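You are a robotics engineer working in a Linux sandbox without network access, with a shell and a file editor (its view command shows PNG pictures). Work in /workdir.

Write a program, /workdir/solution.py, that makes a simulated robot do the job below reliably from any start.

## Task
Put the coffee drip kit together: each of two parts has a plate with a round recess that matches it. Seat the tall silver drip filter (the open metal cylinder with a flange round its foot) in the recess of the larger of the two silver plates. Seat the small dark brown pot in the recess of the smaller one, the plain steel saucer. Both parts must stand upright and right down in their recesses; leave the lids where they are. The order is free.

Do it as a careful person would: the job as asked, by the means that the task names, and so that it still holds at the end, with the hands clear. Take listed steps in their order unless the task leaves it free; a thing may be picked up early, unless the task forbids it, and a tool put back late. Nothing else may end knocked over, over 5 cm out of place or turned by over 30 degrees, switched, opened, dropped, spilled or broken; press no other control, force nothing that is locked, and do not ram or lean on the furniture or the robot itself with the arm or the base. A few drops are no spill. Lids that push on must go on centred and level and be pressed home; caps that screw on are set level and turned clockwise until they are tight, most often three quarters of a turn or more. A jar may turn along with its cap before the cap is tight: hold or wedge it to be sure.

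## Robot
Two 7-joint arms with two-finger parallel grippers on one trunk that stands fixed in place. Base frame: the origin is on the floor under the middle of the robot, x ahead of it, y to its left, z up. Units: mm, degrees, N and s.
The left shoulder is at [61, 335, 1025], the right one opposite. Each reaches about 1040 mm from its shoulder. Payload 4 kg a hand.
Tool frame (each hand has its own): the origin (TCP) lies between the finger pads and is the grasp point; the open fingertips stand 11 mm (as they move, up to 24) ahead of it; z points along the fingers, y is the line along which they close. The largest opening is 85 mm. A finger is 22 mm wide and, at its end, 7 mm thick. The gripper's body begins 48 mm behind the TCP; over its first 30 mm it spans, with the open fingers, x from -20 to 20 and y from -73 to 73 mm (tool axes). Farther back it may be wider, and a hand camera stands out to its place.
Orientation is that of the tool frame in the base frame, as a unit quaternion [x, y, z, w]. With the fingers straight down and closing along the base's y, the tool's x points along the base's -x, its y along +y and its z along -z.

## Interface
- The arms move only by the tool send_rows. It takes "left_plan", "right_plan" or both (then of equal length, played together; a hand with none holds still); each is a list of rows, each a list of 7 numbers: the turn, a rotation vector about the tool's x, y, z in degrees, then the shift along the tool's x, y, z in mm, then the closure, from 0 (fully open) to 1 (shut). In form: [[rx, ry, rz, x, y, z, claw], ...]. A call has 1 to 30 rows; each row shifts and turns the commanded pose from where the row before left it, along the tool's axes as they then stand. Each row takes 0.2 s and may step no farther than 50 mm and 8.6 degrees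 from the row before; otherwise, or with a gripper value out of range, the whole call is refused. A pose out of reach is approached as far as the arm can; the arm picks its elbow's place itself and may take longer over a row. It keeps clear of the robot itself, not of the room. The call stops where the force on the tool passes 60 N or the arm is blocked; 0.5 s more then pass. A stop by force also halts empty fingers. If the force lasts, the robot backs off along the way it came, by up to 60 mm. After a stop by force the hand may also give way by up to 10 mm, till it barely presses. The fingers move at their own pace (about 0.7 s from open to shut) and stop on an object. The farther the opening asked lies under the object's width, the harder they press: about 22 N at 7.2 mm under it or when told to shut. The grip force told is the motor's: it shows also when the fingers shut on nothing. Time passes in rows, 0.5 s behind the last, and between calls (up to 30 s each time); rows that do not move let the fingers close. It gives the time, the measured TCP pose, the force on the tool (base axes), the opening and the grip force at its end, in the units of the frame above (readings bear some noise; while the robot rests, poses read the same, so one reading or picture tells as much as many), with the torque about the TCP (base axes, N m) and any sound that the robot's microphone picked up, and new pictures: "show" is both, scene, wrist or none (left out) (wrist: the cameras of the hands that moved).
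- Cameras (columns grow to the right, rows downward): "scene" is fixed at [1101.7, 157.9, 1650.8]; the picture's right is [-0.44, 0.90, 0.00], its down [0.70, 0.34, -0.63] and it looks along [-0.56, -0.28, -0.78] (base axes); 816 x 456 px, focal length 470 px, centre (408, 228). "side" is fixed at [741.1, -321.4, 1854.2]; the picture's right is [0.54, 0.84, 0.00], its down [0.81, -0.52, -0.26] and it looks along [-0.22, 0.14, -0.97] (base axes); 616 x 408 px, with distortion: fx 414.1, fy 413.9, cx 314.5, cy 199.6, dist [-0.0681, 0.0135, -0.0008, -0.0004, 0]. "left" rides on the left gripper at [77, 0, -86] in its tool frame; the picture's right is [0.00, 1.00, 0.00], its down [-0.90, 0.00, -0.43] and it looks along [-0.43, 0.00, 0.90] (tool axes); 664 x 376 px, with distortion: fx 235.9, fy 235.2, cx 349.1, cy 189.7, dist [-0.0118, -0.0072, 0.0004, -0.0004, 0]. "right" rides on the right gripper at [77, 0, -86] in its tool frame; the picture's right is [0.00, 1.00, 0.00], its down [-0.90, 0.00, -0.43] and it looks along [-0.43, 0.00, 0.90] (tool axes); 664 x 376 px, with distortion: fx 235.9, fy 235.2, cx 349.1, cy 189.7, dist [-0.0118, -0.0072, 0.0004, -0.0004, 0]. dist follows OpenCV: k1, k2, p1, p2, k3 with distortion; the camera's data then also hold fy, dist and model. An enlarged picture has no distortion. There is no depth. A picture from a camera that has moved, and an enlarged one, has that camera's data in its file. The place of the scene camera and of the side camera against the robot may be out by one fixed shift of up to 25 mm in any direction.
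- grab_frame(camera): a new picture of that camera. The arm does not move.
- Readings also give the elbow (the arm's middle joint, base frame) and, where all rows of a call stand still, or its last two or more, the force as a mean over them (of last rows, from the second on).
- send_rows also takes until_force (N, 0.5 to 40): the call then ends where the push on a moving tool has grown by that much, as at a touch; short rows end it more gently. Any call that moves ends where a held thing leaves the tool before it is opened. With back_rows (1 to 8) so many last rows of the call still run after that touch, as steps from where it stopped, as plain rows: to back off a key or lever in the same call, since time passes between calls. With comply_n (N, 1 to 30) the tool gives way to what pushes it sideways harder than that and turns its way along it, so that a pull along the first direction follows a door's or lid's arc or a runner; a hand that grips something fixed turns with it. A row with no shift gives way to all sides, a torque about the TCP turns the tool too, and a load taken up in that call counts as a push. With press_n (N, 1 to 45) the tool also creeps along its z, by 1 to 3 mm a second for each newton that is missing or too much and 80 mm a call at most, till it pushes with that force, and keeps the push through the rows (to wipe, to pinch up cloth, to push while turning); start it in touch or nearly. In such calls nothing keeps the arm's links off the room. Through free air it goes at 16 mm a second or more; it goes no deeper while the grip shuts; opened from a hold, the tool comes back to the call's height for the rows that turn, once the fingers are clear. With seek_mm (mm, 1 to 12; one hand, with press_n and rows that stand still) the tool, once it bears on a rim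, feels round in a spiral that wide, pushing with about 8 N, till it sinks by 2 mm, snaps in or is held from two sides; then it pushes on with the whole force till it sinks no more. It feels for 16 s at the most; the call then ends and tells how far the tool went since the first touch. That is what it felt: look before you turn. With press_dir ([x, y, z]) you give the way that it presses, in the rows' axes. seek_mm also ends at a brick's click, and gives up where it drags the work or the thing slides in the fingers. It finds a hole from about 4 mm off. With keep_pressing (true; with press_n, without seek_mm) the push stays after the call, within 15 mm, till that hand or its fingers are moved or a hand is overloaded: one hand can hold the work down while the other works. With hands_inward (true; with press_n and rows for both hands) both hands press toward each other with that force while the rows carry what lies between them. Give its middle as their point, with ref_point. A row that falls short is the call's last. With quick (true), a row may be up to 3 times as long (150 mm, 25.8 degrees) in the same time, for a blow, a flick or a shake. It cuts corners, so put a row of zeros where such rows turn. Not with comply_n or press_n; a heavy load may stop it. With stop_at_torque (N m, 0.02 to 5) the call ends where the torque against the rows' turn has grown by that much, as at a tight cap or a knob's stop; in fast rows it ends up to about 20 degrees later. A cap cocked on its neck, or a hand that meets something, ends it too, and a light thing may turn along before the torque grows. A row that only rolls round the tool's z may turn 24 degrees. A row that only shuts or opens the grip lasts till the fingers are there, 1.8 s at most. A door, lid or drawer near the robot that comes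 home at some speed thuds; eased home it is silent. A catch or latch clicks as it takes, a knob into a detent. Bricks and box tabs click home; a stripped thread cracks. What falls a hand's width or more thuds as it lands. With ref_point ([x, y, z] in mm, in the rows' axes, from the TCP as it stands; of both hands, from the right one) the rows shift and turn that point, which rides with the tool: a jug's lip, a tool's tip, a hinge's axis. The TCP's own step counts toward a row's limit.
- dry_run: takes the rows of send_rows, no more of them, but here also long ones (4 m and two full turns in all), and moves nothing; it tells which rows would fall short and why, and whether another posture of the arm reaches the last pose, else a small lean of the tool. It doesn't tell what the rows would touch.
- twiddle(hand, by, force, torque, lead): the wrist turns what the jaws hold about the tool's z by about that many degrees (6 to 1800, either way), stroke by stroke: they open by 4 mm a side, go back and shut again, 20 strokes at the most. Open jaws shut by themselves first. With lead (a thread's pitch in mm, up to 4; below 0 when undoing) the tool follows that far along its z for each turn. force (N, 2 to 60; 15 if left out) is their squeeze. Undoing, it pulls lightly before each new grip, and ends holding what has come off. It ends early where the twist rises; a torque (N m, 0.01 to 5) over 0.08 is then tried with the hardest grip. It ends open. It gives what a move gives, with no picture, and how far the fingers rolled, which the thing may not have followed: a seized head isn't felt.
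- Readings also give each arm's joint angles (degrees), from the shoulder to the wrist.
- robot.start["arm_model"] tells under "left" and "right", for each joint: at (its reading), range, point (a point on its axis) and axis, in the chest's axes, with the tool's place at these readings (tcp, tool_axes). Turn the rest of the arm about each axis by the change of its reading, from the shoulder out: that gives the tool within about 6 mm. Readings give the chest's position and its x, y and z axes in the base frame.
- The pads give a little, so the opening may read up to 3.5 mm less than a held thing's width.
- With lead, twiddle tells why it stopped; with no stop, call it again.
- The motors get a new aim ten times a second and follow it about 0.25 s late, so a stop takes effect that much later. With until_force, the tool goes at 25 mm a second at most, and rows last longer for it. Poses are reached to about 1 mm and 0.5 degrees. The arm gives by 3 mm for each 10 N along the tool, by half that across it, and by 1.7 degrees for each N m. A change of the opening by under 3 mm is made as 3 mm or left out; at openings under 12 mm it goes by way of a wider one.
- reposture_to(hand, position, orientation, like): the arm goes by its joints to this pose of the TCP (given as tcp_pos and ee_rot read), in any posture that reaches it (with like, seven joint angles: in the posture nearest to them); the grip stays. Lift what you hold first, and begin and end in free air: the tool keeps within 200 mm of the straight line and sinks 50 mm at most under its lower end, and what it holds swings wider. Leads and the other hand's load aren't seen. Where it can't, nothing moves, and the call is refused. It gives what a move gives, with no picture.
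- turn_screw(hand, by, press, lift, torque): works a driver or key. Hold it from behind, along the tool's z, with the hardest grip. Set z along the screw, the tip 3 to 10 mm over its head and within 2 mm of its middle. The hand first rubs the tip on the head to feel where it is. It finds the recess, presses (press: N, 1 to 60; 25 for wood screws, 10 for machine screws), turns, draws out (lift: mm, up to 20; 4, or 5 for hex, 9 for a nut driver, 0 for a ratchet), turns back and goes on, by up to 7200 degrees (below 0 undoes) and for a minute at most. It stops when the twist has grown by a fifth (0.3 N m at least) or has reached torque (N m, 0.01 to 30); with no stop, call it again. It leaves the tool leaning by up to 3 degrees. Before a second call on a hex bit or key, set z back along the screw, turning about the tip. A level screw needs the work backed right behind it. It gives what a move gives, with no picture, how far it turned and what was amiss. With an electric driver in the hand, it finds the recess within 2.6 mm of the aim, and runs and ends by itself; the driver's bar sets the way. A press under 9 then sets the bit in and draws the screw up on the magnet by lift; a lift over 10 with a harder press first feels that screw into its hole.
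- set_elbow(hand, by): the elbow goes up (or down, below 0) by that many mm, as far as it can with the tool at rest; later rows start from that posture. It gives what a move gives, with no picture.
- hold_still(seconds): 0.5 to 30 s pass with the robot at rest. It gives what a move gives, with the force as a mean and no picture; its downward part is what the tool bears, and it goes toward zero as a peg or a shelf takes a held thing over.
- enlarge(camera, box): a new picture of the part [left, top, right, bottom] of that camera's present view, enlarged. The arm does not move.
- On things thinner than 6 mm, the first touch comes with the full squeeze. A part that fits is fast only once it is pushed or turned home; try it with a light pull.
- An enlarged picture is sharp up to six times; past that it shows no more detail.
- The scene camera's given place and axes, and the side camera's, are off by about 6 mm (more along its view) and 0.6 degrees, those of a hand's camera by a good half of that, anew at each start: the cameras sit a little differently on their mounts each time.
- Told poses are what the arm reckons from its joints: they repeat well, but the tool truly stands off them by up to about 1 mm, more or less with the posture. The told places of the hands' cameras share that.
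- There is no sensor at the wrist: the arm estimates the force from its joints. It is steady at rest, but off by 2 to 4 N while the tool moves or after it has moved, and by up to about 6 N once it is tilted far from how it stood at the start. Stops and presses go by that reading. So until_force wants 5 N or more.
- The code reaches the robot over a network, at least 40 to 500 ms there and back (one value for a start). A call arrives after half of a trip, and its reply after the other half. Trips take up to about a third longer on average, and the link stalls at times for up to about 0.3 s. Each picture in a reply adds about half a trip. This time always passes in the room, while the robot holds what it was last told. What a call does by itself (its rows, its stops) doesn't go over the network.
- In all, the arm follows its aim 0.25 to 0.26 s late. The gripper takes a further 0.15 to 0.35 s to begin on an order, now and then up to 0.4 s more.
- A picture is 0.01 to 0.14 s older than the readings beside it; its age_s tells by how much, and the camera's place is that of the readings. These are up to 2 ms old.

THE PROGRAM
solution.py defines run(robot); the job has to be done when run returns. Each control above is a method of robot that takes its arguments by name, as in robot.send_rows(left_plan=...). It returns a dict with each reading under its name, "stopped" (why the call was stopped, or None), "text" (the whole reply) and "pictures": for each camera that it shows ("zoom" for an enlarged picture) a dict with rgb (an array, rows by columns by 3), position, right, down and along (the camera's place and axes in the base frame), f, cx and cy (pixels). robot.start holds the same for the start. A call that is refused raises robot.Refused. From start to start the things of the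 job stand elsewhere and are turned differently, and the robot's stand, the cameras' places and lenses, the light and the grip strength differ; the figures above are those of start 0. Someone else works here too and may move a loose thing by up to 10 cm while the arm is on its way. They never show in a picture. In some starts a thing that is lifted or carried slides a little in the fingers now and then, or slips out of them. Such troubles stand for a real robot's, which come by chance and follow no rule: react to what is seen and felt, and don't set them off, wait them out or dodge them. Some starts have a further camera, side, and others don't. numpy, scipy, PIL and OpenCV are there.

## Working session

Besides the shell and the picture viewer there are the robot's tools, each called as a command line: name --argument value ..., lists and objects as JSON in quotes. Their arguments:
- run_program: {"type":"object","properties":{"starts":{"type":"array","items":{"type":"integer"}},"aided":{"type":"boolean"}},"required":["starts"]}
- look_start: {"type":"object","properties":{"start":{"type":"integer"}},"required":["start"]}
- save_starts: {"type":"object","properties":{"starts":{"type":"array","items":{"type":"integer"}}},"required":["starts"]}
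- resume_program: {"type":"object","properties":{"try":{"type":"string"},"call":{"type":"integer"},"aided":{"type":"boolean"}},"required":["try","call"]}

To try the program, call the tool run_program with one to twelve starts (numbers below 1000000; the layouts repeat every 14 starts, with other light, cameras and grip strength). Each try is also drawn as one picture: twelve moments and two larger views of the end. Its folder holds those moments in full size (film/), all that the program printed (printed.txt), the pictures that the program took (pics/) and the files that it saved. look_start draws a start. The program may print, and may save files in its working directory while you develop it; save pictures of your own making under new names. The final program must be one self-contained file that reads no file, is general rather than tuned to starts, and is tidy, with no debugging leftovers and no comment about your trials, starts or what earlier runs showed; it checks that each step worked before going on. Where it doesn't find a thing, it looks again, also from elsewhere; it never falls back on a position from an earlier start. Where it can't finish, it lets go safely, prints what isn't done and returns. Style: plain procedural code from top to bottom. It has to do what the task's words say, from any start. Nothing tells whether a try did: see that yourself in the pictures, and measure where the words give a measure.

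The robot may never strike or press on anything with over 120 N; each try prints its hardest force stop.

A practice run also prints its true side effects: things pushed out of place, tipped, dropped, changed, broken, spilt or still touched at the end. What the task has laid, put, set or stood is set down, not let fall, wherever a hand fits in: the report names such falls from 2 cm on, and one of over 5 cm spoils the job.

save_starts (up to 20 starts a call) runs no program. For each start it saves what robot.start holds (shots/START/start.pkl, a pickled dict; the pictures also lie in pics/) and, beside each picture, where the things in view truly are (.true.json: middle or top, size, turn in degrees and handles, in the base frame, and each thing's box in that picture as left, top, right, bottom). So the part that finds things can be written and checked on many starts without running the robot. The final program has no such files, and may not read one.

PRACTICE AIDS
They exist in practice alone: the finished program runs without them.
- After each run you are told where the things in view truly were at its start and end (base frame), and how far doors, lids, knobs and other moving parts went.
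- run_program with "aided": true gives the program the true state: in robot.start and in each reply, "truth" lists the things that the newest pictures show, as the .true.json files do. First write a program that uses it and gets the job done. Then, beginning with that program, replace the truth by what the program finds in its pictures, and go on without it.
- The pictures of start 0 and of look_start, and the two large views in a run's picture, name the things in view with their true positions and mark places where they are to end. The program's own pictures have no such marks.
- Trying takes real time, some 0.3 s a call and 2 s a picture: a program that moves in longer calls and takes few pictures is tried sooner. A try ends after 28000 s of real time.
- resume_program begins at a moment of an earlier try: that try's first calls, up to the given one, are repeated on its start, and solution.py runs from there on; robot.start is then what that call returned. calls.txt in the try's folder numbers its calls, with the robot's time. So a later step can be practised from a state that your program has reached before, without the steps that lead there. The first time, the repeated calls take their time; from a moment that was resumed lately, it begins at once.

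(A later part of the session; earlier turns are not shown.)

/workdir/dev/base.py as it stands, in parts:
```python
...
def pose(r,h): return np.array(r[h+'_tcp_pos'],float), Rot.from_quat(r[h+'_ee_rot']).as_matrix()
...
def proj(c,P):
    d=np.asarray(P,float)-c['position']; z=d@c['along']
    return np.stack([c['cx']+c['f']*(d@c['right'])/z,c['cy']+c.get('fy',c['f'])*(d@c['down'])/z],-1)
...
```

View /workdir/pics/a.png

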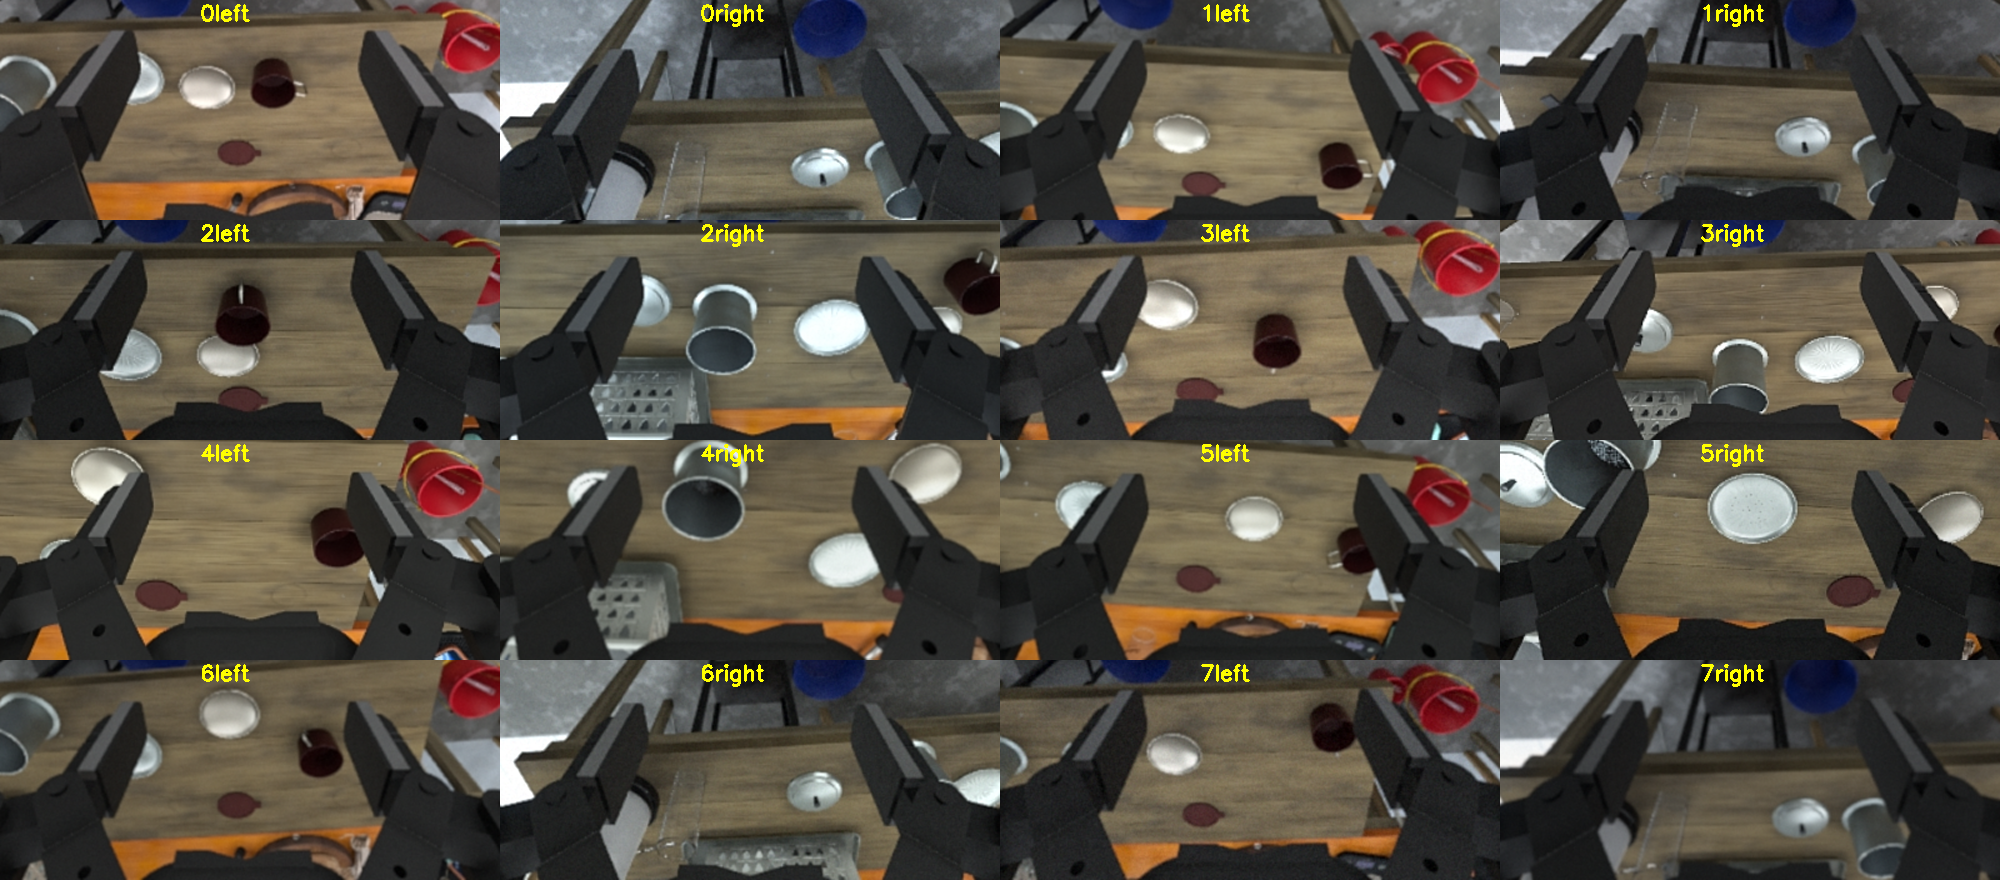

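```bash
cd /workdir; cat > dev/ba.py <<'EOF'
import pickle,cv2,numpy as np,sys
sys.path.insert(0,'dev')
from base import proj,pose,Rot
from scipy.optimize import least_squares
from scipy.ndimage import gaussian_filter1d
L=pickle.load(open('runs/003_start0/log.pkl','rb'))
TR={'small brown pot':((765-3.9,208-14.5,811),39.5,'left'),'tin saucer':((796,68,768),53,'left'),'coffee drip filter':((777,-292,847),52,'right'),'phin plate':((769,-84,768),67,'right')}
BEAD={'small brown pot':1.0,'tin saucer':1.0,'coffee drip filter':1.3,'phin plate':1.0}
def cam(z,Rt,x):
    c=dict(z); c['position']=z['position']+Rt@x[:3]
    Q=Rt@Rot.from_rotvec(np.radians(x[3:6])).as_matrix()@Rt.T
    for k in('right','down','along'): c[k]=Q@z[k]
    return c
th=np.linspace(0,2*np.pi,180,endpoint=False)
def ring(c,C,R,bead):
    P=C+R*np.stack([np.cos(th),np.sin(th),0*th],-1); uv=proj(c,P)
    t=np.roll(uv,-1,0)-np.roll(uv,1,0); m=np.stack([t[:,1],-t[:,0]],-1); m/=np.linalg.norm(m,axis=1)[:,None]
    if np.mean(np.sum(m*(uv-uv.mean(0)),1))<0: m=-m
    s=c['f']/((P-c['position'])@c['along'])
    return uv,m,s
for h in('left','right'):
    names=[n for n in TR if TR[n][2]==h]
    V=[(n,r['pictures']['zoom'],pose(s,h)[1]) for n in names for k,(t,r,s) in enumerate(L) if t==n+' zoom']
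    V=[v for i,v in enumerate(V) if i%6 in(0,1,2,3,5)]
    x=np.r_[np.zeros(6),np.concatenate([[*TR[n][0],TR[n][1]] for n in names])]
    x[:3]=np.array([-.43,0,.9])*(10 if h=='left' else 4); 
    for win in (8,5,3,1.5,1.0):
        obs=[]
        for n,z,Rt in V:
            k=6+4*names.index(n); c=cam(z,Rt,x)
            uv,m,s=ring(c,x[k:k+3],x[k+3],0)
            off=np.arange(-win-3,win+3.01,0.1)
            im=z['rgb'].astype(np.float32)
            F=-(im[...,1]-.5*im[...,0]) if 'pot' in n else im[...,2]
            q=(uv[:,None]+m[:,None]*(off[None]*s[:,None])[...,None]).astype(np.float32)
            pr=cv2.remap(F,q[...,0]-0.5,q[...,1]-0.5,cv2.INTER_CUBIC,borderMode=cv2.BORDER_REPLICATE)
            g=-gaussian_filter1d(pr,3.5,axis=1,order=1); b=int(round(BEAD[n]*10))
            resp=np.roll(g,-b,1)-(np.roll(g,b,1) if 'filter' in n else 0)
            resp[:,np.abs(off)>win]=-1e9
            j=resp.argmax(1); st=resp.max(1); ok=(st>.4*np.median(st))&(uv[:,1]<370)
            obs.append((uv+m*(off[j]*s)[:,None],m,s,ok))
        def res(x):
            out=[x[:3]/100,x[3:6]/1]
            for (n,z,Rt),(q,m,s,ok) in zip(V,obs):
                k=6+4*names.index(n)
                P=x[k:k+3]+x[k+3]*np.stack([np.cos(th),np.sin(th),0*th],-1)
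                out.append((np.sum((proj(cam(z,Rt,x),P)-q)*m,1)/s)[ok])
            return np.concatenate(out)
        r=least_squares(res,x,loss='soft_l1',f_scale=.3); x=r.x
    print(h,'d',x[:3].round(2),'eps',x[3:6].round(2),'rms',np.median(abs(r.fun)).round(3))
    for n in names:
        k=6+4*names.index(n); print('  ',n,x[k:k+4].round(2),TR[n][0])
    np.save(f'dev/cal_{h}.npy',x[:6])
    for (n,z,Rt),(q,m,s,ok) in zip(V,obs):
        k=6+4*names.index(n); P=x[k:k+3]+x[k+3]*np.stack([np.cos(th),np.sin(th),0*th],-1)
        e=(np.sum((proj(cam(z,Rt,x),P)-q)*m,1)/s); ok=ok&(abs(e-np.median(e))<1.5)
        A=np.stack([1+0*th,np.cos(th),np.sin(th),np.cos(2*th),np.sin(2*th),np.cos(3*th),np.sin(3*th)],1)
        co=np.linalg.lstsq(A[ok],-e[ok],rcond=None)[0]; print('     ',n[:12],ok.sum(),co.round(2),np.std(e[ok]+A[ok]@co).round(3))
EOF
python3 dev/ba.py
```

```text
left d [-6.09  1.35  3.7 ] eps [0.55 0.2  0.02] rms 0.197
   small brown pot [761.18 194.15 814.31  39.95] (761.1, 193.5, 811)
   tin saucer [795.83  67.95 769.39  53.91] (796, 68, 768)
      small brown  180 [ 0.03  0.18 -0.21 -0.11  0.14  0.05 -0.18] 0.198
      small brown  180 [-0.05 -0.23  0.   -0.1   0.12  0.05 -0.13] 0.196
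      small brown  180 [ 0.01  0.15  0.03 -0.1   0.12  0.03 -0.19] 0.192
      small brown  164 [-0.57  0.14 -0.21 -0.37  0.02  0.08 -0.01] 0.268
      small brown  154 [-0.09  0.28  0.11 -0.16  0.24 -0.01 -0.24] 0.151
      tin saucer 180 [-0.01 -0.26  0.02  0.09 -0.19 -0.07  0.19] 0.117
      tin saucer 180 [ 0.04  0.37  0.18  0.09 -0.12 -0.09  0.18] 0.135
      tin saucer 180 [-0.08 -0.    0.04  0.05 -0.21 -0.06  0.18] 0.116
      tin saucer 180 [ 0.1  -0.11 -0.1   0.07 -0.    0.13  0.04] 0.24
      tin saucer 180 [ 0.04  0.   -0.04  0.08 -0.1  -0.01  0.24] 0.171
right d [-2.73 -0.97  9.05] eps [-0.04  0.44 -0.04] rms 0.1
   coffee drip filter [ 776.37 -291.88  847.84   51.25] (777, -292, 847)
   phin plate [767.98 -84.07 768.35  67.75] (769, -84, 768)
      coffee drip  168 [-0.1   0.15 -0.04 -0.01 -0.03 -0.01  0.07] 0.063
      coffee drip  180 [-0.01 -0.05  0.11 -0.04  0.01 -0.01  0.05] 0.052
      coffee drip  180 [ 0.02 -0.04 -0.05  0.02 -0.05 -0.01  0.06] 0.054
      coffee drip  180 [ 0.23  0.02 -0.02  0.11  0.1   0.02  0.03] 0.137
      coffee drip  180 [-0.02  0.03  0.02  0.04  0.01  0.04  0.03] 0.216
      phin plate 150 [-0.03  0.01 -0.04  0.04 -0.11 -0.07  0.12] 0.08
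      phin plate 156 [-0.01  0.09 -0.03 -0.01 -0.09 -0.08  0.11] 0.104
      phin plate 154 [ 0.03 -0.09  0.29  0.02 -0.16 -0.04  0.12] 0.065
      phin plate 180 [ 0.02  0.09 -0.05 -0.06 -0.06 -0.02  0.17] 0.14
      phin plate 155 [ 0.01 -0.1  -0.04  0.03  0.01 -0.03  0.1 ] 0.116
```

```bash
cd /workdir; cat > dev/fing2.py <<'EOF'
import pickle,cv2,numpy as np,sys
sys.path.insert(0,'dev')
from base import proj,pose,Rot
L=pickle.load(open('runs/003_start0/log.pkl','rb'))
t,r,s=[l for l in L if l[0]=='phin plate'][0]
z=r['pictures']['right']; p,Rt=pose(r,'right'); x=np.load('dev/cal_right.npy')
c=dict(z); c['position']=z['position']+Rt@x[:3]
Q=Rt@Rot.from_rotvec(np.radians(x[3:6])).as_matrix()@Rt.T
for k in('right','down','along'): c[k]=Q@z[k]
im=z['rgb'][...,::-1]; im=(255*(im/255.)**0.7).astype(np.uint8)
K=7
big=cv2.resize(im,None,fx=K,fy=K,interpolation=cv2.INTER_CUBIC)
for sy in(-1,1):
    for a,b in (((11,42.5,11),(11,42.5,-26.5)),((11,49.3,11),(11,49.3,-26.5)),((11,42.5,-26.5),(11,49.3,-26.5)),((11,42.5,11),(-11,42.5,11)),((-11,42.5,11),(-11,42.5,-26.5)),((11,42.5,11),(11,49.3,11))):
        P=np.linspace(a,b,14)*[1,sy,1]
        for u in proj(c,p+P@Rt.T): cv2.circle(big,(int(u[0]*K),int(u[1]*K)),2,(0,255,0),-1)
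cv2.imwrite('pics/a.png',np.hstack([big[225*K:360*K,170*K:290*K],big[225*K:360*K,415*K:535*K]]))
EOF
python3 dev/fing2.py
```

```text
(no output)
```

View /workdir/pics/a.png

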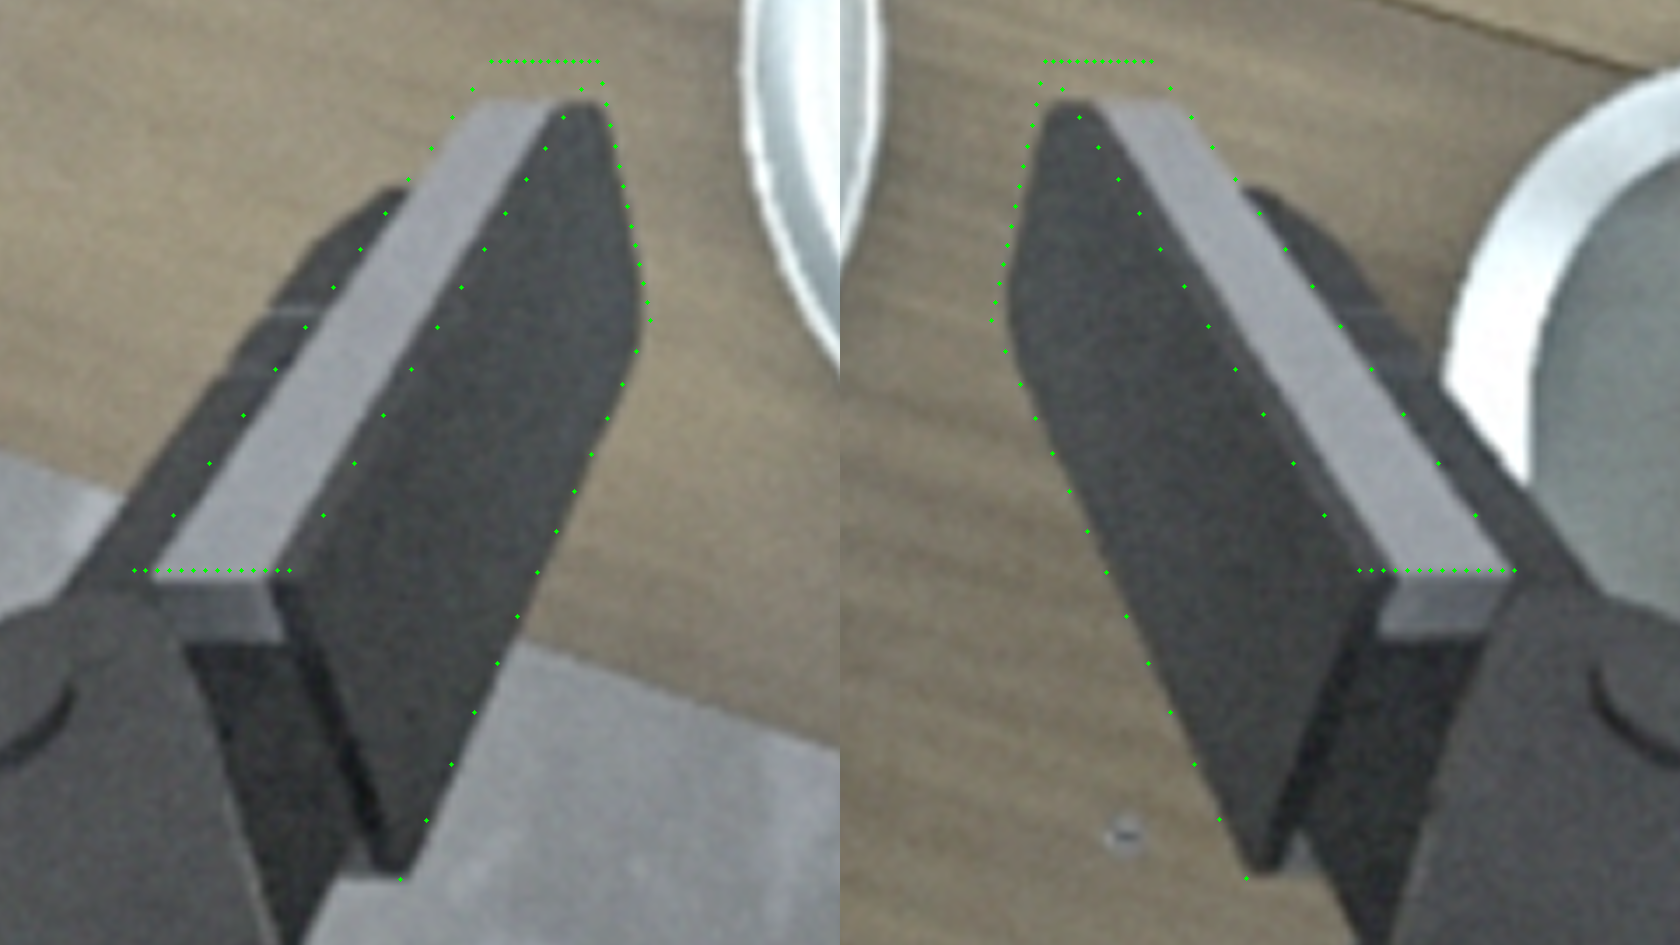

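```bash
cd /workdir; cat > dev/p1_head.py <<'EOF'
"""Seat the pot in the steel saucer and the drip filter in the large plate.

Every thing of the job has a round rim of known size, so one picture gives its
place in space.  A part is pinched by its wall, carried low over the bench,
centred over its plate by the hand camera and set down by feel.
"""
import math

import cv2
import numpy as np
from scipy.ndimage import gaussian_filter1d, map_coordinates, maximum_filter1d, median_filter
from scipy.optimize import least_squares, minimize
from scipy.spatial.transform import Rotation

UP = np.array([0.0, 0.0, 1.0])
BENCH = 760.0                                    # height of the bench top
AREA = ((520.0, 1060.0), (-600.0, 600.0))        # the part of the bench that is searched

# radius and height: the middle line of the rim; bead: half the rim's thickness
SHAPES = {
    "pot": {"radius": 39.9, "height": 51.0, "bead": 1.0, "foot": 37.0},
    "filter": {"radius": 51.2, "height": 87.0, "bead": 1.3, "foot": 57.0},
    "saucer": {"radius": 53.9, "height": 8.0, "bead": 1.0},
    "plate": {"radius": 67.7, "height": 8.0, "bead": 1.0},
}
PARTS = ("pot", "filter")

# Edges of an open finger pad in the tool frame: two ends, and a step toward the brighter side
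PAD_EDGES = (
    ((11, 43.7, 5), (11, 43.7, -24), (0, 1, 0)),
    ((11, 49.0, -2), (11, 49.0, -24), (0, -1, 0)),
    ((11, 44.4, -26.7), (11, 48.4, -26.7), (0, 0, 1)),
    ((7, 42.6, 11), (-7, 42.6, 11), (0, -1, 0)),
    ((-11, 42.6, 6), (-11, 42.6, -24), (0, -1, 0)),
)
EOF
cat > dev/p2_see.py <<'EOF'


# ---------------------------------------------------------------- pictures

def unit(v):
    return v / np.linalg.norm(v, axis=-1, keepdims=True)


def gap(a, b):
    """Distance between two points as seen from above."""
    return float(np.linalg.norm((np.asarray(a) - b)[:2]))


def lean(thing):
    """Degrees by which a thing is off upright."""
    return math.degrees(math.acos(min(1.0, thing["axis"][2])))


def foot_of(kind, thing):
    return thing["centre"] - SHAPES[kind]["height"] * thing["axis"]


def project(view, points):
    """Column and row of points in a picture; (-1, -1) for those far outside its field."""
    d = points - view["position"]
    depth = np.maximum(d @ view["along"], 1e-3)
    u, v = d @ view["right"] / depth, d @ view["down"] / depth
    k1, k2, p1, p2, _ = view.get("dist", (0, 0, 0, 0, 0))
    r2 = u * u + v * v
    gain = 1 + k1 * r2 + k2 * r2 * r2
    u, v = u * gain + 2 * p1 * u * v + p2 * (r2 + 2 * u * u), v * gain + p1 * (r2 + 2 * v * v) + 2 * p2 * u * v
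    pixels = np.stack([view["cx"] + view["f"] * u, view["cy"] + view.get("fy", view["f"]) * v], -1) - 0.5
    return np.where((r2 < 3.2)[..., None], pixels, -1.0)


def sample(image, pixels):
    return map_coordinates(image, [pixels[..., 1], pixels[..., 0]], order=1, mode="nearest")


def visible(view, points, blockers=()):
    """Which points are in the picture, behind neither the gripper nor one of the given parts."""
    pixels = project(view, points)
    rows, columns = view["rgb"].shape[:2]
    seen = np.all((pixels > 3) & (pixels < (columns - 4, rows - 4)), -1)
    if "tool" in view:
        position, axes = view["tool"]
        eye, rays = (view["position"] - position) @ axes, (points - view["position"]) @ axes
        cut = eye + rays * ((11 - eye[0]) / np.minimum(rays[..., :1], -1e-6))
        y, z = np.abs(cut[..., 1]), cut[..., 2]
        half = view["opening"] / 2
        tip = 24 - 13 * (max(half, 0) / 42.5) ** 2.5
        outer = np.where(z > tip - 37, 14, 33 + 0.8 * np.maximum(0, tip - 43 - z))
        seen &= ~((z < tip + 2) & (y > 0.75 * half - 4) & (y < half + outer)) & (z > -44)
    for kind, thing in blockers:
        shape, rays = SHAPES[kind], view["position"] - points
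        for share in np.linspace(0, 1, 9):
            middle = thing["centre"] - share * shape["height"] * thing["axis"]
            along = (middle - points) @ thing["axis"] / (rays @ thing["axis"])
            off = np.linalg.norm(points + along[..., None] * rays - middle, axis=-1)
            radius = shape["foot"] if share == 1 else shape["radius"] + shape["bead"] - 4 * share
            seen &= (off > radius + 2.5) | (along < -0.05)
    return seen


def contrast_image(view, kind):
    """The mix of colours in which this kind of thing stands out bright against wood."""
    rgb = view["rgb"].astype(np.float32)
    return 0.6 * rgb[..., 0] - rgb[..., 1] if kind == "pot" else rgb[..., 2]


def circle(centre, axis, radius, count=120):
    first = unit(np.cross([0.0, 1.0, 0.0], axis))
    angles = np.linspace(0, 2 * np.pi, count, endpoint=False)[:, None]
    return centre + radius * (np.cos(angles) * first + np.sin(angles) * np.cross(axis, first))


def camera_shift(view):
    """How far a hand camera truly sits from its told place (tool axes), from the open pads in its picture."""
    position, axes = view["tool"]
    points, steps = [], []
    for start, end, step in PAD_EDGES:
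        for mirror in ((1, 1, 1), (1, -1, 1)):
            points.append(np.linspace(start, end, 8) * mirror)
            steps.append(np.tile(np.multiply(step, mirror), (8, 1)))
    points, steps = position + np.concatenate(points) @ axes.T, np.concatenate(steps) @ axes.T
    grey = np.log(view["rgb"].astype(np.float32).mean(-1) + 10)
    frame = np.array([view["right"], view["down"], view["along"]])

    def match(shifts, image, width):
        moved = points - shifts[..., None, :] @ frame
        rise = sample(image, project(view, moved + width * steps)) - sample(image, project(view, moved - width * steps))
        return np.tanh(rise / 0.5).mean(-1)

    across = np.arange(-11.0, 11.1, 1.0)
    grid = np.stack(np.meshgrid(across, across, np.arange(-22.0, 22.1, 2.0)), -1).reshape(-1, 3)
    best = grid[np.argmax(match(grid, cv2.GaussianBlur(grey, (0, 0), 1.2), 1.0))]
    sharp = cv2.GaussianBlur(grey, (0, 0), 0.7)
    fit = minimize(lambda s: -match(s, sharp, 0.4), best, method="Nelder-Mead",
                   options={"initial_simplex": best + np.vstack([np.zeros(3), 0.6 * np.eye(3)]), "xatol": 0.02})
    return fit.x @ frame @ axes, float(match(fit.x, sharp, 1.0))


def candidates(view, kind, blockers=()):
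    """Places in a picture that look like the rim of this kind of thing, the likeliest first."""
    shape, cell = SHAPES[kind], 2.0
    x, y = np.meshgrid(np.arange(AREA[0][0] - 70, AREA[0][1] + 70, cell),
                       np.arange(AREA[1][0] - 70, AREA[1][1] + 70, cell), indexing="ij")
    plane = np.stack([x, y, np.full_like(x, BENCH + shape["height"])], -1)
    seen = visible(view, plane, blockers).astype(np.float32)
    pixels = project(view, plane).astype(np.float32)
    smooth = cv2.GaussianBlur(view["rgb"].astype(np.float32), (0, 0), 0.7)
    red, green, blue = cv2.split(cv2.remap(smooth, pixels[..., 0], pixels[..., 1], cv2.INTER_LINEAR))
    span = np.arange(-45, 46) * cell
    dx, dy = np.meshgrid(span, span, indexing="ij")
    distance = np.hypot(dx, dy) + 1e-6

    def ring_sum(image, kernel):
        return cv2.filter2D(image * seen, -1, kernel.astype(np.float32), borderType=cv2.BORDER_CONSTANT)

    def band_mean(image, inner, outer):
        band = (distance >= inner) & (distance <= outer)
        return ring_sum(image, band) / (ring_sum(np.ones_like(seen), band) + 1)

    def falling_edge(image, radius):
        gx, gy = np.gradient(cv2.GaussianBlur(image, (0, 0), 0.7))
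        size = np.hypot(gx, gy) + 0.04
        ring = np.exp(-0.5 * ((distance - radius) / 1.2) ** 2)
        ring /= ring.sum()
        outward = ring_sum(gx / size, ring * dx / distance) + ring_sum(gy / size, ring * dy / distance)
        return -outward / np.maximum(ring_sum(np.ones_like(seen), ring), 0.55)

    radius, light = shape["radius"], np.log(blue + 10)
    if kind == "pot":
        redness = np.log((red + 8) / (green + 8))
        darker = band_mean(np.log(green + 8), radius + 4, radius + 14) - band_mean(np.log(green + 8), 0, radius - 3)
        redder = band_mean(redness, radius - 10, radius - 2) - band_mean(redness, radius + 6, radius + 16)
        score = falling_edge(redness, radius + 1) * np.clip(darker / 0.7, 0, 1) * np.clip(redder / 0.25, 0, 1)
    elif kind == "filter":
        grey = band_mean(np.log((blue + 8) / (red + 8)), 0, radius - 4) - np.median(np.log((blue + 8) / (red + 8))[seen > 0])
        score = (falling_edge(light, radius + 2.2) - falling_edge(light, radius - 2.2)) / 2 * np.clip(grey / 0.1 + 1, 0, 1)
    else:
        brighter = band_mean(light, 0, radius - 5) - band_mean(light, radius + 4, radius + 9)
        score = falling_edge(light, radius + 1.5) * np.clip(brighter / 0.7, 0, 1)
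    score[(x < AREA[0][0]) | (x > AREA[0][1]) | (y < AREA[1][0]) | (y > AREA[1][1])] = 0
    found = []
    for _ in range(3):
        best = np.unravel_index(np.argmax(score), score.shape)
        if score[best] < 0.25:
            break
        found.append({"centre": plane[best], "axis": UP, "score": float(score[best])})
        score[np.hypot(x - x[best], y - y[best]) < 30] = 0
    return found


def trace_rim(view, kind, image, thing, reach, blockers):
    """Follow the rim's edge within reach (mm) of where it is expected, on 120 spokes."""
    shape, step = SHAPES[kind], 0.2
    points = circle(thing["centre"], thing["axis"], shape["radius"])
    pixels = project(view, points)
    tangent = np.roll(pixels, -1, 0) - np.roll(pixels, 1, 0) + 1e-9
    normal = unit(np.stack([-tangent[:, 1], tangent[:, 0]], -1))
    normal *= np.sign(np.sum(normal * (pixels - pixels.mean(0))))
    scale = view["f"] / np.maximum((points - view["position"]) @ view["along"], 1.0)
    seen = visible(view, points, blockers)
    half = round((1.6 * reach + 6) / step)
    offsets = np.arange(-half, half + 1) * step
    spokes = pixels[:, None] + normal[:, None] * (scale[:, None] * offsets)[..., None]
    blur = max(0.3, 0.7 / scale.mean()) / step
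    level = sample(view["rgb"][..., 1].astype(np.float32), spokes).mean() + 15
    fall = -gaussian_filter1d(sample(image, spokes), blur, axis=1, order=1) * blur * 2.5 / level
    bead = round(shape["bead"] / step)
    response = np.roll(fall, -bead, 1)
    if kind == "filter":
        response = (response - np.roll(fall, bead, 1)) / 2
    strong = 0.1 if kind == "pot" else 0.4

    shifts = np.linspace(-reach, reach, 2 * math.ceil(reach) + 1)
    grid = np.stack(np.meshgrid(0.6 * shifts, shifts, shifts), -1).reshape(-1, 3)
    angles = np.linspace(0, 2 * np.pi, len(points), endpoint=False)
    curves = half + np.round(grid @ [np.ones_like(angles), np.cos(angles), np.sin(angles)] / step).astype(int)
    curves = np.clip(curves, 10, 2 * half - 10)
    spoke = np.arange(len(points))
    votes = maximum_filter1d(np.tanh(response / strong), 5, axis=1) * seen[:, None]
    window = curves[np.argmax(votes[spoke, curves].sum(1))][:, None] + np.arange(-7, 8)
    peak = window[spoke, np.argmax(response[spoke[:, None], window], 1)]
    before, top, after = (response[spoke, peak + k] for k in (-1, 0, 1))
    good = seen & (top > 0.25 * strong) & (top >= before) & (top >= after)
    offset = offsets[peak] + 0.5 * step * (before - after) / np.minimum(before - 2 * top + after, -1e-9)
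    return pixels + normal * (scale * offset)[:, None], normal / scale[:, None], seen, good


def fit_rim(view, kind, guess, reach=8.0, blockers=(), keep_height=False):
    """Centre and axis of a rim near the guess, with the share of it in view and the share of that which fits."""
    image, radius = contrast_image(view, kind), SHAPES[kind]["radius"]
    start = np.append(guess["centre"], guess["axis"][:2] / guess["axis"][2])
    stiff_lean = 3.0 if kind in PARTS else 1e4
    stiffness = np.array([0.01, 0.01, 100.0 if keep_height else 0.01, stiff_lean, stiff_lean])

    def thing_at(p):
        return {"centre": p[:3].copy(), "axis": unit(np.array([p[3], p[4], 1.0]))}

    def misses(p):
        thing = thing_at(p)
        return np.sum((project(view, circle(thing["centre"], thing["axis"], radius)) - edge) * normal, 1)

    p = start
    for within in (reach, 3.0, 1.0, 0.5):
        edge, normal, seen, good = trace_rim(view, kind, image, thing_at(p), within, blockers)
        if good.sum() < 12:
            return dict(thing_at(start), seen=float(seen.mean()), support=0.0)
        p = least_squares(lambda q: np.append(soften(misses(q)[good]), (q - start) * stiffness), p,
                          x_scale=[1, 1, 1, 0.02, 0.02], max_nfev=20).x
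    fits = good & (np.abs(misses(p)) < 0.5 + 0.3 * np.linalg.norm(normal, axis=1))
    return dict(thing_at(p), seen=float(seen.mean()), support=float(fits.sum() / seen.sum()))


def soften(misses):
    """Residuals with the far ones weighed down."""
    return np.sign(misses) * 0.4 * np.sqrt(np.log1p((misses / 0.4) ** 2))


def handle_direction(view, pot):
    """Unit vector from the pot's axis toward its wire handle, a narrow bright streak beside the rim."""
    image = np.log(view["rgb"][..., 2].astype(np.float32) + 10)
    middle = pot["centre"] - 7 * pot["axis"]
    rings = np.array([circle(middle, pot["axis"], radius, 180) for radius in np.arange(46.0, 66.0, 2.0)])
    values = sample(image, project(view, rings))
    streaks = (values - median_filter(values, size=(1, 17), mode="wrap")) * visible(view, rings)
    strength = gaussian_filter1d(np.abs(streaks).mean(0), 1.0, mode="wrap")
    return unit((rings[0, np.argmax(strength)] - middle) * (1, 1, 0))
EOF
cat > dev/t_scene.py <<'EOF'
import pickle,json,sys,time,glob
exec(open('dev/p1_head.py').read()+open('dev/p2_see.py').read())
NM={'pot':'small brown pot','filter':'coffee drip filter','saucer':'tin saucer','plate':'phin plate'}
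def tpos(t):
    c=np.array(t.get('centre',t.get('top')),float)
    if 'pot' in t['name']:
        a=math.radians(t['yaw']); c+=15*np.array([math.cos(a),math.sin(a),0])
    return c
if __name__=='__main__':
  for s in sorted(int(p.split('/')[1]) for p in glob.glob('shots/*')):
    d=pickle.load(open(f'shots/{s}/start.pkl','rb'))
    T={}
    for c in d['pictures']:
        for t in json.load(open(f'shots/{s}/pics/000_{c}.true.json'))['things']: T[t['name']]=t
    for cam in sys.argv[1:]:
        if cam not in d['pictures']: continue
        v=d['pictures'][cam]; o=''
        t0=time.time()
        for k in NM:
            cs=candidates(v,k)
            o+='%-7s%-30s'%(k,' '.join('%.2f/%d'%(c['score'],gap(c['centre'],tpos(T[NM[k]]))) for c in cs))
        print(s,cam,o,'%.1fs'%(time.time()-t0))
EOF
python3 dev/t_scene.py scene; python3 dev/t_scene.py side
```

```text
0 scene pot    0.64/12                       filter 0.73/11                       saucer 0.86/10 0.54/490 0.37/158     plate  0.85/9                         0.4s
1 scene pot    0.58/366 0.50/8 0.28/40       filter 0.62/5 0.27/66                saucer 0.86/514 0.80/10 0.37/172     plate  0.73/5 0.41/362                0.3s
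2 scene pot    0.60/251 0.50/17              filter 0.75/8                        saucer 0.82/12 0.37/207 0.32/184     plate  0.86/9                         0.3s
3 scene pot    0.64/15                       filter 0.69/15 0.25/216              saucer 0.84/13 0.63/512 0.30/208     plate  0.86/12                        0.3s
4 scene pot    0.54/391 0.51/13 0.39/238     filter 0.71/8 0.25/33                saucer 0.83/9 0.35/234 0.31/502      plate  0.83/5 0.25/440                0.3s
5 scene pot    0.60/395 0.57/26              filter 0.74/8 0.29/230               saucer 0.82/15 0.38/307 0.33/658     plate  0.84/10 0.27/353               0.3s
6 scene pot    0.54/281 0.46/13              filter 0.72/9                        saucer 0.83/10 0.40/236 0.28/208     plate  0.85/10                        0.3s
7 scene pot    0.57/414 0.50/12 0.25/47      filter 0.73/9                        saucer 0.85/511 0.83/8 0.40/157      plate  0.85/9 0.34/354 0.28/340       0.3s
8 scene pot    0.60/11 0.56/335              filter 0.57/23 0.25/255              saucer 0.82/11 0.72/609 0.26/424     plate  0.82/17 0.35/325               0.3s
9 scene pot    0.60/15 0.59/305              filter 0.70/8                        saucer 0.84/9 0.41/700               plate  0.86/8                         0.3s
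10 scene pot    0.57/228 0.51/14 0.31/255     filter 0.60/9                        saucer 0.73/9 0.29/212 0.26/181      plate  0.80/9                         0.3s
11 scene pot    0.63/22                       filter 0.73/17                       saucer 0.82/16 0.68/513 0.34/167     plate  0.83/15                        0.3s
12 scene pot    0.60/22 0.58/225              filter 0.53/30                       saucer 0.80/23 0.67/483              plate  0.84/26 0.33/312               0.3s
13 scene pot    0.65/16 0.56/236              filter 0.67/18                       saucer 0.79/15 0.58/601              plate  0.83/17 0.27/329               0.3s
0 side pot    0.64/356 0.56/12 0.55/248     filter 0.64/9                        saucer 0.85/510 0.79/8 0.31/168      plate  0.82/7 0.30/348 0.26/363       0.4s
1 side pot    0.64/220 0.48/16 0.46/300     filter 0.42/18                       saucer 0.72/19 0.64/501 0.27/139     plate  0.75/20 0.29/333               0.3s
2 side pot    0.57/9 0.48/233               filter 0.60/7                        saucer 0.85/532 0.81/8 0.31/172      plate  0.82/9 0.25/358                0.4s
3 side pot    0.55/11 0.54/236              filter 0.63/5                        saucer 0.81/532 0.78/6 0.39/233      plate  0.79/7 0.29/383                0.4s
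4 side pot    0.70/314 0.55/9 0.54/364      filter 0.61/7                        saucer 0.83/505 0.82/7 0.30/232      plate  0.82/6                         0.4s
5 side pot    0.72/186 0.57/11 0.52/333     filter 0.58/18                       saucer 0.80/646 0.77/12 0.35/286     plate  0.80/15 0.30/346 0.27/318      0.3s
6 side pot    0.59/2 0.49/237               filter 0.58/10                       saucer 0.82/554 0.81/9 0.39/233      plate  0.83/10                        0.3s
7 side pot    0.57/5 0.53/383 0.46/274      filter 0.52/8                        saucer 0.84/511 0.78/6 0.31/153      plate  0.81/6 0.26/345                0.3s
8 side pot    0.57/9 0.53/368 0.50/269      filter 0.57/9                        saucer 0.85/632 0.79/7 0.37/301      plate  0.81/8 0.28/359 0.25/329       0.4s
9 side pot    0.59/22 0.55/297 0.50/503     filter 0.60/13                       saucer 0.85/703 0.79/15 0.39/367     plate  0.83/15 0.32/433 0.25/363      0.4s
10 side pot    0.63/4 0.53/206               filter 0.67/5                        saucer 0.81/5 0.80/573 0.33/186      plate  0.82/5 0.29/396                0.3s
11 side pot    0.60/24 0.59/383 0.52/305     filter 0.46/17                       saucer 0.83/517 0.79/18 0.29/373     plate  0.82/17 0.27/359               0.4s
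12 side pot    0.58/12 0.52/267              filter 0.56/18 0.26/45               saucer 0.79/19 0.73/495 0.41/176     plate  0.81/17                        0.4s
13 side pot    0.60/6 0.54/274               filter 0.58/8                        saucer 0.83/614 0.79/1 0.28/262      plate  0.83/5                         0.4s
```

```bash
cd /workdir; python3 - <<'EOF'
import re
s=open('dev/p2_see.py').read()
old=s[s.index('    radius, light = shape["radius"], np.log(blue + 10)'):s.index('    score[(x < AREA')]
new='''    radius, light = shape["radius"], np.log(blue + 10)
    if kind == "pot":
        # Its inner wall is much darker than the flat lid of the same colour.
        redness, shade = np.log((red + 8) / (green + 8)), 1 / (green + 8) ** 2
        darker = np.log(band_mean(shade, 0, radius - 2) + 1e-9) / 2 + band_mean(np.log(green + 8), radius + 4, radius + 24)
        redder = band_mean(redness, radius - 10, radius - 2) - band_mean(redness, radius + 6, radius + 16)
        score = falling_edge(redness, radius + 1) * np.clip(darker / 0.6 - 1, 0, 1) * np.clip(redder / 0.25, 0, 1)
        global DBG; DBG=darker
    elif kind == "filter":
        score = (falling_edge(light, radius + 2.2) - falling_edge(light, radius - 2.2)) / 2
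    else:
        # A plate is bright all over; the filter's lid has a dark knob.
        inside = band_mean(light, 0, radius - 5)
        brighter = inside - band_mean(light, radius + 4, radius + 9)
        darkest = cv2.erode(np.where(seen > 0, cv2.GaussianBlur(light, (0, 0), 1.0), 9), (distance < 38)[25:66, 25:66].astype(np.uint8))
        score = falling_edge(light, radius + 1.5) * np.clip(brighter / 0.7, 0, 1) * np.clip(2.5 - (inside - darkest) / 0.3, 0, 1)
        DBG=inside-darkest
'''
s=s.replace(old,new).replace('"score": float(score[best])}','"score": float(score[best]),"dbg":DBG[best] if kind!="filter" else 0}')
open('dev/p2_see.py','w').write(s)
open('dev/p2_dbg.py','w').write(s.replace(' * np.clip(darker / 0.6 - 1, 0, 1)','').replace(' * np.clip(2.5 - (inside - darkest) / 0.3, 0, 1)',''))
t=open('dev/t_scene.py').read().replace('p2_see','p2_dbg').replace("'%.2f/%d'%(c['score'],","'%.2f[%.2f]/%d'%(c['score'],c['dbg'],").replace('%-30s','%-46s').replace('for k in NM:',"for k in ('pot','saucer'):")
open('dev/t_dbg.py','w').write(t)
EOF
python3 dev/t_dbg.py scene side
```

```text
0 scene pot    0.64[1.36]/12                                 saucer 0.86[0.44]/10 0.54[1.05]/490 0.37[0.05]/158    0.2s
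0 side pot    0.64[1.16]/356 0.63[0.67]/248 0.56[1.45]/12   saucer 0.85[0.83]/510 0.79[0.29]/8 0.31[0.01]/168     0.2s
1 scene pot    0.64[0.69]/366 0.50[1.57]/8 0.28[1.17]/40     saucer 0.86[0.97]/514 0.80[0.38]/10 0.37[0.03]/172    0.2s
1 side pot    0.64[1.15]/220 0.54[0.63]/300 0.49[1.02]/15   saucer 0.72[0.16]/19 0.64[0.63]/501 0.27[0.04]/139    0.2s
2 scene pot    0.63[0.71]/250 0.50[1.57]/17                  saucer 0.82[0.40]/12 0.37[0.12]/207 0.32[0.04]/184    0.2s
2 side pot    0.64[1.16]/7 0.61[0.61]/235                   saucer 0.85[1.01]/532 0.81[0.16]/8 0.31[0.00]/172     0.2s
3 scene pot    0.64[1.65]/15                                 saucer 0.84[0.43]/13 0.63[1.12]/512 0.30[0.11]/208    0.2s
3 side pot    0.61[0.67]/236 0.55[1.14]/11                  saucer 0.81[0.89]/532 0.78[0.17]/6 0.39[0.01]/233     0.2s
4 scene pot    0.64[0.65]/391 0.51[1.68]/13 0.41[0.99]/236   saucer 0.83[0.25]/9 0.35[0.01]/234 0.31[-3.61]/502    0.2s
4 side pot    0.70[1.81]/314 0.63[0.65]/364 0.55[1.54]/9    saucer 0.83[0.97]/505 0.82[0.29]/7 0.30[0.00]/232     0.2s
5 scene pot    0.68[0.67]/395 0.57[1.71]/26                  saucer 0.82[0.23]/15 0.38[0.08]/307 0.33[-4.11]/658   0.2s
5 side pot    0.76[1.01]/187 0.59[0.65]/333 0.57[1.19]/11   saucer 0.80[0.86]/646 0.77[0.09]/12 0.35[0.07]/286    0.2s
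6 scene pot    0.64[0.66]/281 0.46[1.75]/13                  saucer 0.83[0.32]/10 0.40[0.02]/236 0.28[0.05]/208    0.2s
6 side pot    0.60[0.63]/237 0.59[1.36]/2                   saucer 0.82[0.99]/554 0.81[0.32]/9 0.39[0.03]/233     0.2s
7 scene pot    0.65[0.67]/415 0.50[1.59]/12 0.25[1.06]/47    saucer 0.85[0.90]/511 0.83[0.22]/8 0.40[0.04]/157     0.2s
7 side pot    0.62[0.65]/383 0.57[1.44]/5 0.46[1.35]/274    saucer 0.84[0.97]/511 0.78[0.10]/6 0.31[0.01]/153     0.2s
8 scene pot    0.62[0.67]/335 0.60[1.18]/11                  saucer 0.82[0.40]/11 0.72[0.80]/609 0.26[0.50]/424    0.2s
8 side pot    0.62[0.65]/368 0.57[1.37]/9 0.50[1.33]/269    saucer 0.85[0.93]/632 0.79[0.25]/7 0.37[0.02]/301     0.2s
9 scene pot    0.67[0.67]/305 0.60[1.37]/15                  saucer 0.84[0.39]/9 0.41[1.15]/700                    0.2s
9 side pot    0.63[0.66]/297 0.59[1.34]/22 0.50[1.24]/503   saucer 0.85[1.03]/703 0.79[0.34]/15 0.39[0.03]/367    0.2s
10 scene pot    0.66[0.67]/228 0.51[1.77]/14 0.43[0.79]/253   saucer 0.73[0.37]/9 0.29[0.01]/212 0.26[0.01]/181     0.2s
10 side pot    0.63[0.65]/206 0.63[1.25]/4                   saucer 0.81[0.21]/5 0.80[0.95]/573 0.33[0.03]/186     0.2s
11 scene pot    0.63[1.57]/22                                 saucer 0.82[0.41]/16 0.68[1.14]/513 0.34[0.07]/167    0.2s
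11 side pot    0.62[0.64]/305 0.60[1.24]/24 0.59[1.54]/383   saucer 0.83[0.84]/517 0.79[0.16]/18 0.29[0.51]/373    0.2s
12 scene pot    0.65[0.67]/225 0.60[1.47]/22                  saucer 0.80[0.48]/23 0.67[1.02]/483                   0.2s
12 side pot    0.61[0.65]/267 0.58[1.17]/12                  saucer 0.79[0.32]/19 0.73[0.87]/495 0.41[0.01]/176    0.2s
13 scene pot    0.65[1.18]/16 0.64[0.66]/236                  saucer 0.79[0.36]/15 0.58[1.07]/601                   0.2s
13 side pot    0.63[0.65]/274 0.60[1.43]/6                   saucer 0.83[0.93]/614 0.79[0.14]/1 0.28[0.01]/262     0.2s
```

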